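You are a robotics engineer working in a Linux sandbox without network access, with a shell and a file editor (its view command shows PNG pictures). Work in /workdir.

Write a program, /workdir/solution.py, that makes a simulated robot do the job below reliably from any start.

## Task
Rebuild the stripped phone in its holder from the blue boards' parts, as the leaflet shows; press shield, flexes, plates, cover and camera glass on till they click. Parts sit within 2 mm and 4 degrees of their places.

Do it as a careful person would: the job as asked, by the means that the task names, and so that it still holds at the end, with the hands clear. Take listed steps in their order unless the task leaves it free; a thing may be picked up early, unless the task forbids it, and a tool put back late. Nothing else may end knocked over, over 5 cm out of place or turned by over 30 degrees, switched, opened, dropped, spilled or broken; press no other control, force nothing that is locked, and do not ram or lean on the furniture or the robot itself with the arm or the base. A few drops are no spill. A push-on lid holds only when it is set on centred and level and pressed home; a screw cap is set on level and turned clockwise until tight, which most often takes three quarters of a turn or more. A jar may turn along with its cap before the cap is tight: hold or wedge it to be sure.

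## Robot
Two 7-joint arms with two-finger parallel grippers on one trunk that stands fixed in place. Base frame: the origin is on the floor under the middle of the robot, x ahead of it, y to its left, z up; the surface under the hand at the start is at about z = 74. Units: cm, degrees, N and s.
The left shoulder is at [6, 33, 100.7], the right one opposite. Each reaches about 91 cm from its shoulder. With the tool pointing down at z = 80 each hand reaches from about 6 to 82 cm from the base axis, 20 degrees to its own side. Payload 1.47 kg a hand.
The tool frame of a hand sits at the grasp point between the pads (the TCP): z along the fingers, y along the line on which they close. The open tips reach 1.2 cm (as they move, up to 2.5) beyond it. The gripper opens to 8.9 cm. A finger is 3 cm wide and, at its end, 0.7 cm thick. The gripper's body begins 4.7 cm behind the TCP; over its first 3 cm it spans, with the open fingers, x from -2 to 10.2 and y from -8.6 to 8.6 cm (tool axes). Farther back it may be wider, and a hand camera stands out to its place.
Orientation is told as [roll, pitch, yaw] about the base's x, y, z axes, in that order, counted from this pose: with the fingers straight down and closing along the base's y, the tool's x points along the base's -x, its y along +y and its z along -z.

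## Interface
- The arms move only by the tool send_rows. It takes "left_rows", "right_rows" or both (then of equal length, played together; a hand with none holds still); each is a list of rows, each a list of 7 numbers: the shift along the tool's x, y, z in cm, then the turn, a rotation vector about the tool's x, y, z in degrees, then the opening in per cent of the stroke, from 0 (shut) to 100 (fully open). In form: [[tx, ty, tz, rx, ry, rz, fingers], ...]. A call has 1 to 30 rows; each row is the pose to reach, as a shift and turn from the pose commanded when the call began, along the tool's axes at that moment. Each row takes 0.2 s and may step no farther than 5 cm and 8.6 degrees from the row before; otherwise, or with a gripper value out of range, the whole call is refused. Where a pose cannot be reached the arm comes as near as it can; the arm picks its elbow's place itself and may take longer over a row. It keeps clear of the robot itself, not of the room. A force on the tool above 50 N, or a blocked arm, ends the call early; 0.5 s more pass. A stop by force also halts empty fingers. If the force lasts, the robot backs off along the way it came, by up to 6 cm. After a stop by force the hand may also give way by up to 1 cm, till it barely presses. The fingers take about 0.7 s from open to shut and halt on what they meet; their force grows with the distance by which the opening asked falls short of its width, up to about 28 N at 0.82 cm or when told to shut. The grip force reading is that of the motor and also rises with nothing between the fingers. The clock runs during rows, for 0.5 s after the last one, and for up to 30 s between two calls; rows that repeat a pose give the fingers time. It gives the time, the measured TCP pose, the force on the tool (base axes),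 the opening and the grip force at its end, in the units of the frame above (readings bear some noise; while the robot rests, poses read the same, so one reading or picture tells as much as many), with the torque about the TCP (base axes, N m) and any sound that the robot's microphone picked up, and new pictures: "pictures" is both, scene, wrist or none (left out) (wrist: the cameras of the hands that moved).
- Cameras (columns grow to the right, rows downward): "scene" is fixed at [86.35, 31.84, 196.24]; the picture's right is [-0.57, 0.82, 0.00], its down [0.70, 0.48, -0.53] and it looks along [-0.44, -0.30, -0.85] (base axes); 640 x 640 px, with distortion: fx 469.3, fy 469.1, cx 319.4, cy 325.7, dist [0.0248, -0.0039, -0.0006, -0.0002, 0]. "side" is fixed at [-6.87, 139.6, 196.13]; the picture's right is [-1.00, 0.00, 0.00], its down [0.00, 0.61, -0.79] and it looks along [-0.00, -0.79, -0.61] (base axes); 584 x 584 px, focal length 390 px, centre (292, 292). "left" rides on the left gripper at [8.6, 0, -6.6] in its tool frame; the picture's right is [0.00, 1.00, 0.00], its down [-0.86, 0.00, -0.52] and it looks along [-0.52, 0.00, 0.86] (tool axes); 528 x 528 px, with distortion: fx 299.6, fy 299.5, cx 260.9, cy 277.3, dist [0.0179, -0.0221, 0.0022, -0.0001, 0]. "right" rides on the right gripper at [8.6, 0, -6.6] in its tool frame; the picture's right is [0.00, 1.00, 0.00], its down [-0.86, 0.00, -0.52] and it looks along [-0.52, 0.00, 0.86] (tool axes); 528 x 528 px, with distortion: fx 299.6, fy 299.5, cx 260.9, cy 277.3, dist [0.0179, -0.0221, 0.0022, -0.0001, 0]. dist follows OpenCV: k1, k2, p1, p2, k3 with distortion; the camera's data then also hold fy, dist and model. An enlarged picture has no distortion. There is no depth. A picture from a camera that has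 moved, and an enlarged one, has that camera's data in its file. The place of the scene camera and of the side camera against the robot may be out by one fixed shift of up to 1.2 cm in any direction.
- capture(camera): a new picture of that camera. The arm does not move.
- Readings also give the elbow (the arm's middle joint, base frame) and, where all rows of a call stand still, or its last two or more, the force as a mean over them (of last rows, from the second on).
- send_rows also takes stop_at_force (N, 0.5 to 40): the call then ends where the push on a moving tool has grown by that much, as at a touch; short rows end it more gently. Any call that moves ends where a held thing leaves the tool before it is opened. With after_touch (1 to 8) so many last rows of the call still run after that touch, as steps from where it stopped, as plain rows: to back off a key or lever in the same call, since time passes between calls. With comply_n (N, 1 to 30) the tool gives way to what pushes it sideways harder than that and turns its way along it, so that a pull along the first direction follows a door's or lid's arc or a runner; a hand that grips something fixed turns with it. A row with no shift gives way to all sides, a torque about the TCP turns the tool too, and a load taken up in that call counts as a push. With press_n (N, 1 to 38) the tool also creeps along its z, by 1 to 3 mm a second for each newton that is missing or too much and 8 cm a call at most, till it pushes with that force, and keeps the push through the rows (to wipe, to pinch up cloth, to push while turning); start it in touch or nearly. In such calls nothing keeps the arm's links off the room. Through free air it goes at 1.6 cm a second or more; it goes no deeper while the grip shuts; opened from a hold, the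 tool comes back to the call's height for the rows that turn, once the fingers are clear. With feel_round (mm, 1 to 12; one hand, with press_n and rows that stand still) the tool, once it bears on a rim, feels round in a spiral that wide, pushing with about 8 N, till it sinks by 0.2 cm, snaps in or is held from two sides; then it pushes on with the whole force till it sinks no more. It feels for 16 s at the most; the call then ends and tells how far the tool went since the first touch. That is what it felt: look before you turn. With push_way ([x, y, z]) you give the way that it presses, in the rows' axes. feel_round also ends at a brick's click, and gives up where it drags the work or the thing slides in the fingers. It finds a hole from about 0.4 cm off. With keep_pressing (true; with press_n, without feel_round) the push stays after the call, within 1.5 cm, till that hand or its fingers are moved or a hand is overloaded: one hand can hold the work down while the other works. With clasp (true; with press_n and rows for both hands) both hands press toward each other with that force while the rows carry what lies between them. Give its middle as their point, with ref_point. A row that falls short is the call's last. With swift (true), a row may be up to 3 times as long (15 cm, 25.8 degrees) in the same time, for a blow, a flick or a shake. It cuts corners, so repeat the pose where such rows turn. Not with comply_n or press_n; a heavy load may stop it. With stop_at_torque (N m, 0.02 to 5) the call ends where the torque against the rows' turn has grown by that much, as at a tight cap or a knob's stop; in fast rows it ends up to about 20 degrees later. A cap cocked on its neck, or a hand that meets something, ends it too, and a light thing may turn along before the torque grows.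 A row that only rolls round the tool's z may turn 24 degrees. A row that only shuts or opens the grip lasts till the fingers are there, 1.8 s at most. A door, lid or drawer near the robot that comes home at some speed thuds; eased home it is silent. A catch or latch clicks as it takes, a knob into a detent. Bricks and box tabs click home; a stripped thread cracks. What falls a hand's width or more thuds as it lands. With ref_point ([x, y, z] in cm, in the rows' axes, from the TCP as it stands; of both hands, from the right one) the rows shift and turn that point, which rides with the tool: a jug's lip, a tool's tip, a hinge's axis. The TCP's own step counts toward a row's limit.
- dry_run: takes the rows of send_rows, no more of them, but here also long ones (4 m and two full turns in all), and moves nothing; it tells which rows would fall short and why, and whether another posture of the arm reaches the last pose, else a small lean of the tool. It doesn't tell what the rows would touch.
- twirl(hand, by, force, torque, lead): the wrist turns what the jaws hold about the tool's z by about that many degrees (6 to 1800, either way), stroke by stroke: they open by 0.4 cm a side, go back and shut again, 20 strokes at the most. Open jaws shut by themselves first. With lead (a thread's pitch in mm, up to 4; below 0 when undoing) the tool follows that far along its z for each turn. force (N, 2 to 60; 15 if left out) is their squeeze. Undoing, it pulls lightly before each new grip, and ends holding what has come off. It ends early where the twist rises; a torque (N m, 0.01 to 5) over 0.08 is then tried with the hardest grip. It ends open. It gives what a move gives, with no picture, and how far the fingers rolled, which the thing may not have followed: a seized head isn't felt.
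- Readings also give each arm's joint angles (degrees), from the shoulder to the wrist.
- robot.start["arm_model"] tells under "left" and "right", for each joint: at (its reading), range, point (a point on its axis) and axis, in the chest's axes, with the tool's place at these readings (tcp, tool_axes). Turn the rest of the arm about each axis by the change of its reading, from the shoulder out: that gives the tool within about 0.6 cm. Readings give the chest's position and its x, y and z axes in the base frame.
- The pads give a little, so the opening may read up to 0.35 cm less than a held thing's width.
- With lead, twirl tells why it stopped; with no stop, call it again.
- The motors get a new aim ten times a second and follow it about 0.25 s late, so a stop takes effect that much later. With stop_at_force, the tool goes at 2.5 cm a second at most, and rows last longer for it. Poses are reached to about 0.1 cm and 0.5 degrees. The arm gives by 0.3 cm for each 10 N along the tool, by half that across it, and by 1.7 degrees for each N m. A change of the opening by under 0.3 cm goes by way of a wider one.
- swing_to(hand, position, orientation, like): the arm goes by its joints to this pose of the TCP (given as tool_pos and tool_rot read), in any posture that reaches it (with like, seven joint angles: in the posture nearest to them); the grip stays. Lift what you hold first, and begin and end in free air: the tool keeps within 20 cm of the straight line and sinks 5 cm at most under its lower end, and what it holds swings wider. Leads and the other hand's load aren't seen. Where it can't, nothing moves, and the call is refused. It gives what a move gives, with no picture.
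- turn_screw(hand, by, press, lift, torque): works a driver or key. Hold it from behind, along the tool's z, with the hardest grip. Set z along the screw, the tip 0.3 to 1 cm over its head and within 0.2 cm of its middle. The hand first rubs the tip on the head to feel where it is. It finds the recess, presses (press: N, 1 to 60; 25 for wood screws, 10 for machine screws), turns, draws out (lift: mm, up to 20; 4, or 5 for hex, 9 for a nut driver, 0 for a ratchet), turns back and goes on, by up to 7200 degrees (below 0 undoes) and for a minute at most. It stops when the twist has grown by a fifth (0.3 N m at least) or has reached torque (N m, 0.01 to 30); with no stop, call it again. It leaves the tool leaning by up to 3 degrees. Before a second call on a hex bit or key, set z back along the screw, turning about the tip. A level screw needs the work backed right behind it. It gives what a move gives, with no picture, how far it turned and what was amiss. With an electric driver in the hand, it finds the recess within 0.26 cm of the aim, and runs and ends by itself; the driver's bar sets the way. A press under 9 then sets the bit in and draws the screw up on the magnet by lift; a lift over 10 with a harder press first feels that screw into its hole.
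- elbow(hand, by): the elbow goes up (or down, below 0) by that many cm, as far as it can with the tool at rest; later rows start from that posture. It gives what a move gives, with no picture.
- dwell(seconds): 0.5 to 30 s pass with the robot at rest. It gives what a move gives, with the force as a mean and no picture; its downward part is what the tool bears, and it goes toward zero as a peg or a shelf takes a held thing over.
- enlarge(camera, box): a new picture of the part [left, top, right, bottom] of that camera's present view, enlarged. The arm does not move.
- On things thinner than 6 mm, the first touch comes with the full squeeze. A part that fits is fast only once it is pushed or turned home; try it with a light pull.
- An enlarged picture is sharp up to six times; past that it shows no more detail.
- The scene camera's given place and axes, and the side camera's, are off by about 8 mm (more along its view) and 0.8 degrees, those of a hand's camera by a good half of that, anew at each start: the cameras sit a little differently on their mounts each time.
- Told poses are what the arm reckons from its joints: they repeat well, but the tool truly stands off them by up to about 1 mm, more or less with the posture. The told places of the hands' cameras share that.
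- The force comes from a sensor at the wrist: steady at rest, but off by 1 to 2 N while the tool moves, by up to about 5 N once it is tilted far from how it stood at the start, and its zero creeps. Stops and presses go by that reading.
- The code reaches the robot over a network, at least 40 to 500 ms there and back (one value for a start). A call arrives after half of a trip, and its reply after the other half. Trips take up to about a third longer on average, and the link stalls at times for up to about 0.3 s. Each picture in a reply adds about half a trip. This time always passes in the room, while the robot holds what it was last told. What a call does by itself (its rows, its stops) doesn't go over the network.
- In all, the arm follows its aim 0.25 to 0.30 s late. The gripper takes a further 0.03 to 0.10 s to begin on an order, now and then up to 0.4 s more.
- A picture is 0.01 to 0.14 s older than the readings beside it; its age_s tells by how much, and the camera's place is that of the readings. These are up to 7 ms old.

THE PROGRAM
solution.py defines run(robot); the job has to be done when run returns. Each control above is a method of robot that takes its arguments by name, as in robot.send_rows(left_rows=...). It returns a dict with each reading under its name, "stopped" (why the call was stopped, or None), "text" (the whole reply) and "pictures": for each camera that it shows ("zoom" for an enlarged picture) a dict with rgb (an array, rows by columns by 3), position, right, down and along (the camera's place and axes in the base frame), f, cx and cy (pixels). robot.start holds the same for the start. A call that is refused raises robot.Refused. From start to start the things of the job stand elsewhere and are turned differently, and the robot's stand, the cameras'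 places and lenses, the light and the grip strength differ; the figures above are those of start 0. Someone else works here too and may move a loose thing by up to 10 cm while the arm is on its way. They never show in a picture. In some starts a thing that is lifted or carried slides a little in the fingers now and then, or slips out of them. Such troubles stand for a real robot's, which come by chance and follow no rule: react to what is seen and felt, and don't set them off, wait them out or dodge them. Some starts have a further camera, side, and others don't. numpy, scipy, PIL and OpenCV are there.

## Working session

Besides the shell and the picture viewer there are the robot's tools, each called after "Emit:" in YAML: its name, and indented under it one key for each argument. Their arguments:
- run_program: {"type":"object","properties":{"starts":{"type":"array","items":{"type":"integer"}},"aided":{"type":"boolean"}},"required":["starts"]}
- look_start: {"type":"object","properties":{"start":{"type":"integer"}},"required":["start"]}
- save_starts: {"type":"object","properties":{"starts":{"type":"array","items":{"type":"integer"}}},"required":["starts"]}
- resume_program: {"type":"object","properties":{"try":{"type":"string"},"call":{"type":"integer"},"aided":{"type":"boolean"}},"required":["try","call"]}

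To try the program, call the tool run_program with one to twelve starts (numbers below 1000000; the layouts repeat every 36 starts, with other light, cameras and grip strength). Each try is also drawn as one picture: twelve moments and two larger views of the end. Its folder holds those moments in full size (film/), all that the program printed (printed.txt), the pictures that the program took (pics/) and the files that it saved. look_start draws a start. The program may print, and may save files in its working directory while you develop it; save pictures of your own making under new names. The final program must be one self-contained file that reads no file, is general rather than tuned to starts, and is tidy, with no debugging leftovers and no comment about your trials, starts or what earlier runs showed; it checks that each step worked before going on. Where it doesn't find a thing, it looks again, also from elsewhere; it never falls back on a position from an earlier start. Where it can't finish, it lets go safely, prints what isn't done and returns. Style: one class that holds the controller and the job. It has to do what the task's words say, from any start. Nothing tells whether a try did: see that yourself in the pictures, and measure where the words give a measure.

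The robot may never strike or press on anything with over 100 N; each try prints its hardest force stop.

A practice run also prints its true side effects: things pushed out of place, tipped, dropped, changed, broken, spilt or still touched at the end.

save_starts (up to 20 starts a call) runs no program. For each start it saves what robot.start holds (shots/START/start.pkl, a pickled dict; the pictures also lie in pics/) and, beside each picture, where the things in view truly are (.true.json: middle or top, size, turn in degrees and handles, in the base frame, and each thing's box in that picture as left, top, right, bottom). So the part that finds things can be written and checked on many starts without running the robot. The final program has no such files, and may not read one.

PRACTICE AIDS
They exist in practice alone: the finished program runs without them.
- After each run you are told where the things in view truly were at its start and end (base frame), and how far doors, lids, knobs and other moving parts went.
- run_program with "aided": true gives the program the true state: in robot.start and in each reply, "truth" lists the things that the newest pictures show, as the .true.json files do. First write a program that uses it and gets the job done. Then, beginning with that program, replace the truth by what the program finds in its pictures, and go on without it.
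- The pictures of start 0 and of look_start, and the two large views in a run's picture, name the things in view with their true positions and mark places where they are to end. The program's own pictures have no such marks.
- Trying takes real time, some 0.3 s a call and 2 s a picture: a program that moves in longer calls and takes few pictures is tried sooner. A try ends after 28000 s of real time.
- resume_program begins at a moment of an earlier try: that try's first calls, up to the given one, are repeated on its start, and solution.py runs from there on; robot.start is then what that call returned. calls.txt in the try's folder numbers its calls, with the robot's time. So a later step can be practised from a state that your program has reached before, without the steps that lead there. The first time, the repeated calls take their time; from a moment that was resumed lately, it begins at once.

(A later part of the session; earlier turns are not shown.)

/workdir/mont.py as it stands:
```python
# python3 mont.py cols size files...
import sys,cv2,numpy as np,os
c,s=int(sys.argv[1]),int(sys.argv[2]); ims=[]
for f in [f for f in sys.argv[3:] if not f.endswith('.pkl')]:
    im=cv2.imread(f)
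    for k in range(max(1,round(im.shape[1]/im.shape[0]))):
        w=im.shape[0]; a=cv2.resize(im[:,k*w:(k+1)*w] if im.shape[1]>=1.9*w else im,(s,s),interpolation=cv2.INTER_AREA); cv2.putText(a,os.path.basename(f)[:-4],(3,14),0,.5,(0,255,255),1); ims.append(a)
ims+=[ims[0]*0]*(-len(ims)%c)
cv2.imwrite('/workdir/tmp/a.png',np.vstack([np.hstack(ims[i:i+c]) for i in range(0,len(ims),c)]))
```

Emit:
resume_program:
  try: "017_start0"
  call: 421

```text
start 0: the program ran to its end; ended at 652 s after 40 calls; force stops 0; side effects: none; picture: runs/018_start0/film.png
truly, at the start (base frame, cm): green main board middle [60.7, 19.8, 75.5], turned -83.0 degrees; blue dock board middle [62.3, -21.3, 75.5], turned -78.0 degrees; ear speaker middle [53.1, 20.0, 75.5], turned -83.0 degrees; front camera middle [53.6, 15.9, 75.6], turned -83.0 degrees; main camera middle [54.1, 11.7, 75.7], turned -83.0 degrees; wide camera middle [58.0, 12.2, 75.7], turned -83.0 degrees; speaker box middle [63.4, -26.6, 75.6], turned -78.0 degrees; coin motor middle [64.2, -30.9, 75.5], turned -78.0 degrees; headphone jack middle [65.1, -34.8, 75.6], turned -78.0 degrees; slim battery middle [68.4, -21.4, 75.5], turned -78.0 degrees; charging coil middle [69.8, -31.5, 75.4], turned -78.0 degrees; chip shield middle [62.2, 13.9, 75.3], turned -83.0 degrees; long flex middle [74.2, -21.4, 75.2], turned -78.0 degrees; battery flex middle [74.8, -31.1, 75.2], turned -78.0 degrees; board cover plate middle [67.7, 19.8, 75.4], turned -83.0 degrees; dock cover plate middle [69.4, 14.2, 75.4], turned -83.0 degrees
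truly, at the end (base frame, cm): green main board middle [73.7, 2.3, 75.8], turned -90.0 degrees; ear speaker middle [74.3, 4.4, 75.9], turned -90.0 degrees; front camera middle [72.4, 4.4, 75.9], turned -90.0 degrees; main camera middle [76.4, 4.2, 76.0], turned -90.0 degrees; chip shield middle [73.7, 2.8, 76.0], turned -91.0 degrees; board cover plate middle [73.7, 2.9, 76.4], turned -89.0 degrees; dock cover plate middle [74.5, -6.8, 76.4], turned -90.0 degrees; purple back cover middle [74.5, -1.5, 76.1], turned -90.0 degrees; camera glass middle [76.4, 3.4, 76.7], turned -89.0 degrees; stripped phone middle [74.5, -1.5, 75.9], turned -90.0 degrees; small blue parts board middle [65.0, 17.2, 74.6], turned -83.0 degrees; thumb nut middle [73.2, 29.5, 75.2], turned -90.0 degrees; leaflet middle [102.7, -5.6, 87.3], turned -89.0 degrees; stop sleeve middle [68.5, 30.1, 75.3], turned -90.0 degrees; end stop middle [83.0, 30.3, 75.5], turned -90.0 degrees; large blue parts board middle [74.9, -25.4, 75.0], turned -78.0 degrees
6 -1.495 76.585] yaw -89.6 tilt [0.7 0.2] gap 0.0 22.1N F [-1.0, -0.1, 9.2]  heard: snap
   PRESS 10 [-0.028  0.08  -0.08   0.7    0.21   0.085] [-1.0, -0.1, 9.2]
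'snap'
#441 t625.9 r tip [74.342 -1.545 79.156] yaw -89.6 tilt [ 0. -0.] gap 0.0 22.8N F [0.4, 0.3, -1.3] 
== camera glass: state 442 t=625.9
#443 t629.4 r tip [ 52.049 -29.989  90.089] yaw -89.9 tilt [-13.8  -0.2] gap 0.0 22.8N F [0.5, 0.5, -0.7] 
#444 t631.3 l tip [75.442 18.396 77.032] yaw -83.3 tilt [-0.2 -0.1] gap 4.0 0.0N F [2.8, -0.4, 1.5] 
#445 t632.3 l tip [75.437 18.413 76.963] yaw -83.0 tilt [-0.1 -0.3] gap 4.0 0.1N F [1.6, -0.3, 1.3] 
  fit f006_camera_glass q=0.76 d=[-0.017  0.008  0.     0.     0.    -0.376] at [75.45  18.466 75.306] -83.46
#447 t634.9 l tip [75.418 18.467 75.371] yaw -83.4 tilt [-0.1 -0.2] gap 3.32 6.8N F [1.9, 0.1, 1.4] 
    grip [-0.004 -0.031  0.066 -0.1   -0.213  0.052]
#448 t636.3 l tip [75.428 18.457 77.201] yaw -83.4 tilt [-0.1 -0.2] gap 3.32 7.0N F [2.0, -0.4, 1.1] 
#449 t638.7 l tip [76.387  3.602 77.06 ] yaw -89.8 tilt [-0.2 -0.2] gap 3.32 7.5N F [2.0, 0.1, 1.4] 
#450 t640.5 l tip [76.437  3.501 77.09 ] yaw -89.9 tilt [-0.2 -0.2] gap 3.32 7.4N F [1.6, -0.4, 1.4] 
  fit f007_camera_glass q=0.84 d=[ 0.03  -0.007  0.    -0.    -0.     0.015] at [76.46   3.466 77.125] -89.95
  fit f008_camera_glass q=0.78 d=[ 0.039 -0.012  0.051 -0.019 -0.009  0.081] at [74.484 -1.556 75.692] -90.04
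#453 t642.6 l tip [76.397  3.452 76.65 ] yaw -89.8 tilt [-0.2 -0.2] gap 3.32 7.5N F [1.9, -0.2, 2.0] 
    down [ 0.049  0.02   0.116 -0.1   -0.    -0.038] 0.1
#454 t644.2 l tip [76.278  3.481 78.03 ] yaw -89.9 tilt [-0.2 -0.2] gap 5.16 0.1N F [1.7, -0.1, 1.2] 
  fit f009_camera_glass q=0.92 d=[ 0.031 -0.011  0.011 -0.017  0.013  0.097] at [74.485 -1.547 75.651] -90.02
  fit f010_camera_glass q=0.84 d=[ 0.038 -0.025  0.    -0.    -0.     0.405] at [76.375  3.437 76.414] -89.39
RESULT camera glass [ 0.038 -0.025  0.    -0.    -0.     0.405]
#457 t646.2 l tip [76.393  3.41  77.796] yaw -89.4 tilt [ 0.  -0.1] gap 0.0 23.0N F [1.8, 0.0, 1.1] 
#458 t647.1 l tip [76.383  3.41  77.786] yaw -89.4 tilt [ 0.  -0.1] gap 0.0 22.5N F [1.8, 0.1, 1.2] 
#459 t649.5 l tip [76.373  3.41  76.886] yaw -89.4 tilt [ 0.  -0.1] gap 0.0 22.4N F [1.9, -0.2, 1.3] stopped in row 9 (left hand): the force on the tool changed by as much as w heard: snap
HEIGHT camera glass 0.116
'snap'
#460 t651.4 l tip [76.353  3.43  80.446] yaw -89.4 tilt [ 0.  -0.1] gap 0.0 22.8N F [1.5, -0.4, 1.4] 
== end: state 461 t=651.4
```

```bash
cd /workdir; sed 's/stopped in row.*as w/STOP/' runs/018*/printed.txt | cut -c1-180; cd runs/018*; python3 ../../mont.py 4 450 held.png f*cover*.jpg after*.png
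```

```text
== back cover: state 421 t=596.4
#422 t599.0 l tip [52.024 30.062 89.999] yaw -90.3 tilt [-13.7  -0.2] gap 0.0 23.0N F [1.0, 0.2, 0.5] 
#423 t601.7 r tip [ 83.642 -16.76   76.802] yaw -78.1 tilt [-0.2 -0.3] gap 1.0 0.0N F [0.3, -0.3, -0.8] 
#424 t602.6 r tip [ 83.648 -16.752  76.823] yaw -78.1 tilt [-0.1 -0.4] gap 1.0 0.1N F [0.2, 0.0, -0.9] 
  fit f001_back_cover q=1.00 d=[ 0.074 -0.042  0.     0.     0.    -0.105] at [ 83.074 -23.685  75.293] -78.20
#426 t605.3 r tip [ 83.549 -16.816  75.826] yaw -78.1 tilt [-0.3  0.1] gap 0.32 24.6N F [0.0, 0.2, -0.9] 
    grip [-6.627  1.87   0.533 -0.3    0.142  0.137]
#427 t606.6 r tip [ 83.569 -16.776  77.586] yaw -78.1 tilt [-0.3  0.1] gap 0.32 25.2N F [0.2, 0.4, -1.2] 
#429 t610.0 r tip [76.4    5.031 77.357] yaw -90.0 tilt [-0.2  0.2] gap 0.32 25.4N F [0.3, 0.3, -0.9] 
#430 t610.9 r tip [76.39   5.054 77.377] yaw -90.0 tilt [-0.2  0.3] gap 0.32 24.9N F [0.1, 0.1, -1.3] 
  fit f002_back_cover q=0.98 d=[ 0.01  -0.013 -0.    -0.229  0.096  0.245] at [76.426  5.047 77.345] -89.91
  fit f003_back_cover q=0.89 d=[-0.02  -0.035  0.018 -0.003 -0.004  0.128] at [74.45  -1.518 75.629] -89.94
#433 t613.8 r tip [76.35   5.141 76.497] yaw -90.0 tilt [-0.2  0.2] gap 0.32 25.1N F [0.2, 0.1, -0.9] 
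    down [-0.02   0.029  0.267 -0.128  0.167  0.063] 0.25
#434 t615.8 r tip [76.382  5.131 77.725] yaw -90.0 tilt [-0.2  0.2] gap 2.2 0.2N F [0.3, 0.2, -1.1] 
  fit f004_back_cover q=0.79 d=[-0.005  0.009  0.07  -0.022 -0.022  0.173] at [74.495 -1.533 75.681] -89.90
  fit f005_back_cover q=0.85 d=[-0.01  -0.018  0.     0.     0.     0.225] at [74.477 -1.523 75.681] -89.67
RESULT back cover [-0.01  -0.018  0.     0.     0.     0.225]
#437 t617.5 r tip [74.412 -1.445 77.646] yaw -89.3 tilt [0.  0.4] gap 0.0 23.0N F [0.0, 0.5, -0.9] 
#438 t618.5 r tip [74.468 -1.535 77.635] yaw -89.6 tilt [-0.1  0.2] gap 0.0 22.8N F [0.5, 0.2, -0.8] 
#439 t621.3 r tip [74.492 -1.485 76.756] yaw -89.6 tilt [0.  0.2] gap 0.0 21.6N F [0.5, 0.2, 0.4] stopped in row 10 (right hand): the force on the tool changed by as much as
HEIGHT back cover 0.091
#440 t624.0 r tip [74.556 -1.495 76.585] yaw -89.6 tilt [0.7 0.2] gap 0.0 22.1N F [-1.0, -0.1, 9.2]  heard: snap
   PRESS 10 [-0.028  0.08  -0.08   0.7    0.21   0.085] [-1.0, -0.1, 9.2]
'snap'
#441 t625.9 r tip [74.342 -1.545 79.156] yaw -89.6 tilt [ 0. -0.] gap 0.0 22.8N F [0.4, 0.3, -1.3] 
== camera glass: state 442 t=625.9
#443 t629.4 r tip [ 52.049 -29.989  90.089] yaw -89.9 tilt [-13.8  -0.2] gap 0.0 22.8N F [0.5, 0.5, -0.7] 
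#444 t631.3 l tip [75.442 18.396 77.032] yaw -83.3 tilt [-0.2 -0.1] gap 4.0 0.0N F [2.8, -0.4, 1.5] 
#445 t632.3 l tip [75.437 18.413 76.963] yaw -83.0 tilt [-0.1 -0.3] gap 4.0 0.1N F [1.6, -0.3, 1.3] 
  fit f006_camera_glass q=0.76 d=[-0.017  0.008  0.     0.     0.    -0.376] at [75.45  18.466 75.306] -83.46
#447 t634.9 l tip [75.418 18.467 75.371] yaw -83.4 tilt [-0.1 -0.2] gap 3.32 6.8N F [1.9, 0.1, 1.4] 
    grip [-0.004 -0.031  0.066 -0.1   -0.213  0.052]
#448 t636.3 l tip [75.428 18.457 77.201] yaw -83.4 tilt [-0.1 -0.2] gap 3.32 7.0N F [2.0, -0.4, 1.1] 
#449 t638.7 l tip [76.387  3.602 77.06 ] yaw -89.8 tilt [-0.2 -0.2] gap 3.32 7.5N F [2.0, 0.1, 1.4] 
#450 t640.5 l tip [76.437  3.501 77.09 ] yaw -89.9 tilt [-0.2 -0.2] gap 3.32 7.4N F [1.6, -0.4, 1.4] 
  fit f007_camera_glass q=0.84 d=[ 0.03  -0.007  0.    -0.    -0.     0.015] at [76.46   3.466 77.125] -89.95
  fit f008_camera_glass q=0.78 d=[ 0.039 -0.012  0.051 -0.019 -0.009  0.081] at [74.484 -1.556 75.692] -90.04
#453 t642.6 l tip [76.397  3.452 76.65 ] yaw -89.8 tilt [-0.2 -0.2] gap 3.32 7.5N F [1.9, -0.2, 2.0] 
    down [ 0.049  0.02   0.116 -0.1   -0.    -0.038] 0.1
#454 t644.2 l tip [76.278  3.481 78.03 ] yaw -89.9 tilt [-0.2 -0.2] gap 5.16 0.1N F [1.7, -0.1, 1.2] 
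  fit f009_camera_glass q=0.92 d=[ 0.031 -0.011  0.011 -0.017  0.013  0.097] at [74.485 -1.547 75.651] -90.02
  fit f010_camera_glass q=0.84 d=[ 0.038 -0.025  0.    -0.    -0.     0.405] at [76.375  3.437 76.414] -89.39
RESULT camera glass [ 0.038 -0.025  0.    -0.    -0.     0.405]
#457 t646.2 l tip [76.393  3.41  77.796] yaw -89.4 tilt [ 0.  -0.1] gap 0.0 23.0N F [1.8, 0.0, 1.1] 
#458 t647.1 l tip [76.383  3.41  77.786] yaw -89.4 tilt [ 0.  -0.1] gap 0.0 22.5N F [1.8, 0.1, 1.2] 
#459 t649.5 l tip [76.373  3.41  76.886] yaw -89.4 tilt [ 0.  -0.1] gap 0.0 22.4N F [1.9, -0.2, 1.3] STOP heard: snap
HEIGHT camera glass 0.116
'snap'
#460 t651.4 l tip [76.353  3.43  80.446] yaw -89.4 tilt [ 0.  -0.1] gap 0.0 22.8N F [1.5, -0.4, 1.4] 
== end: state 461 t=651.4
```

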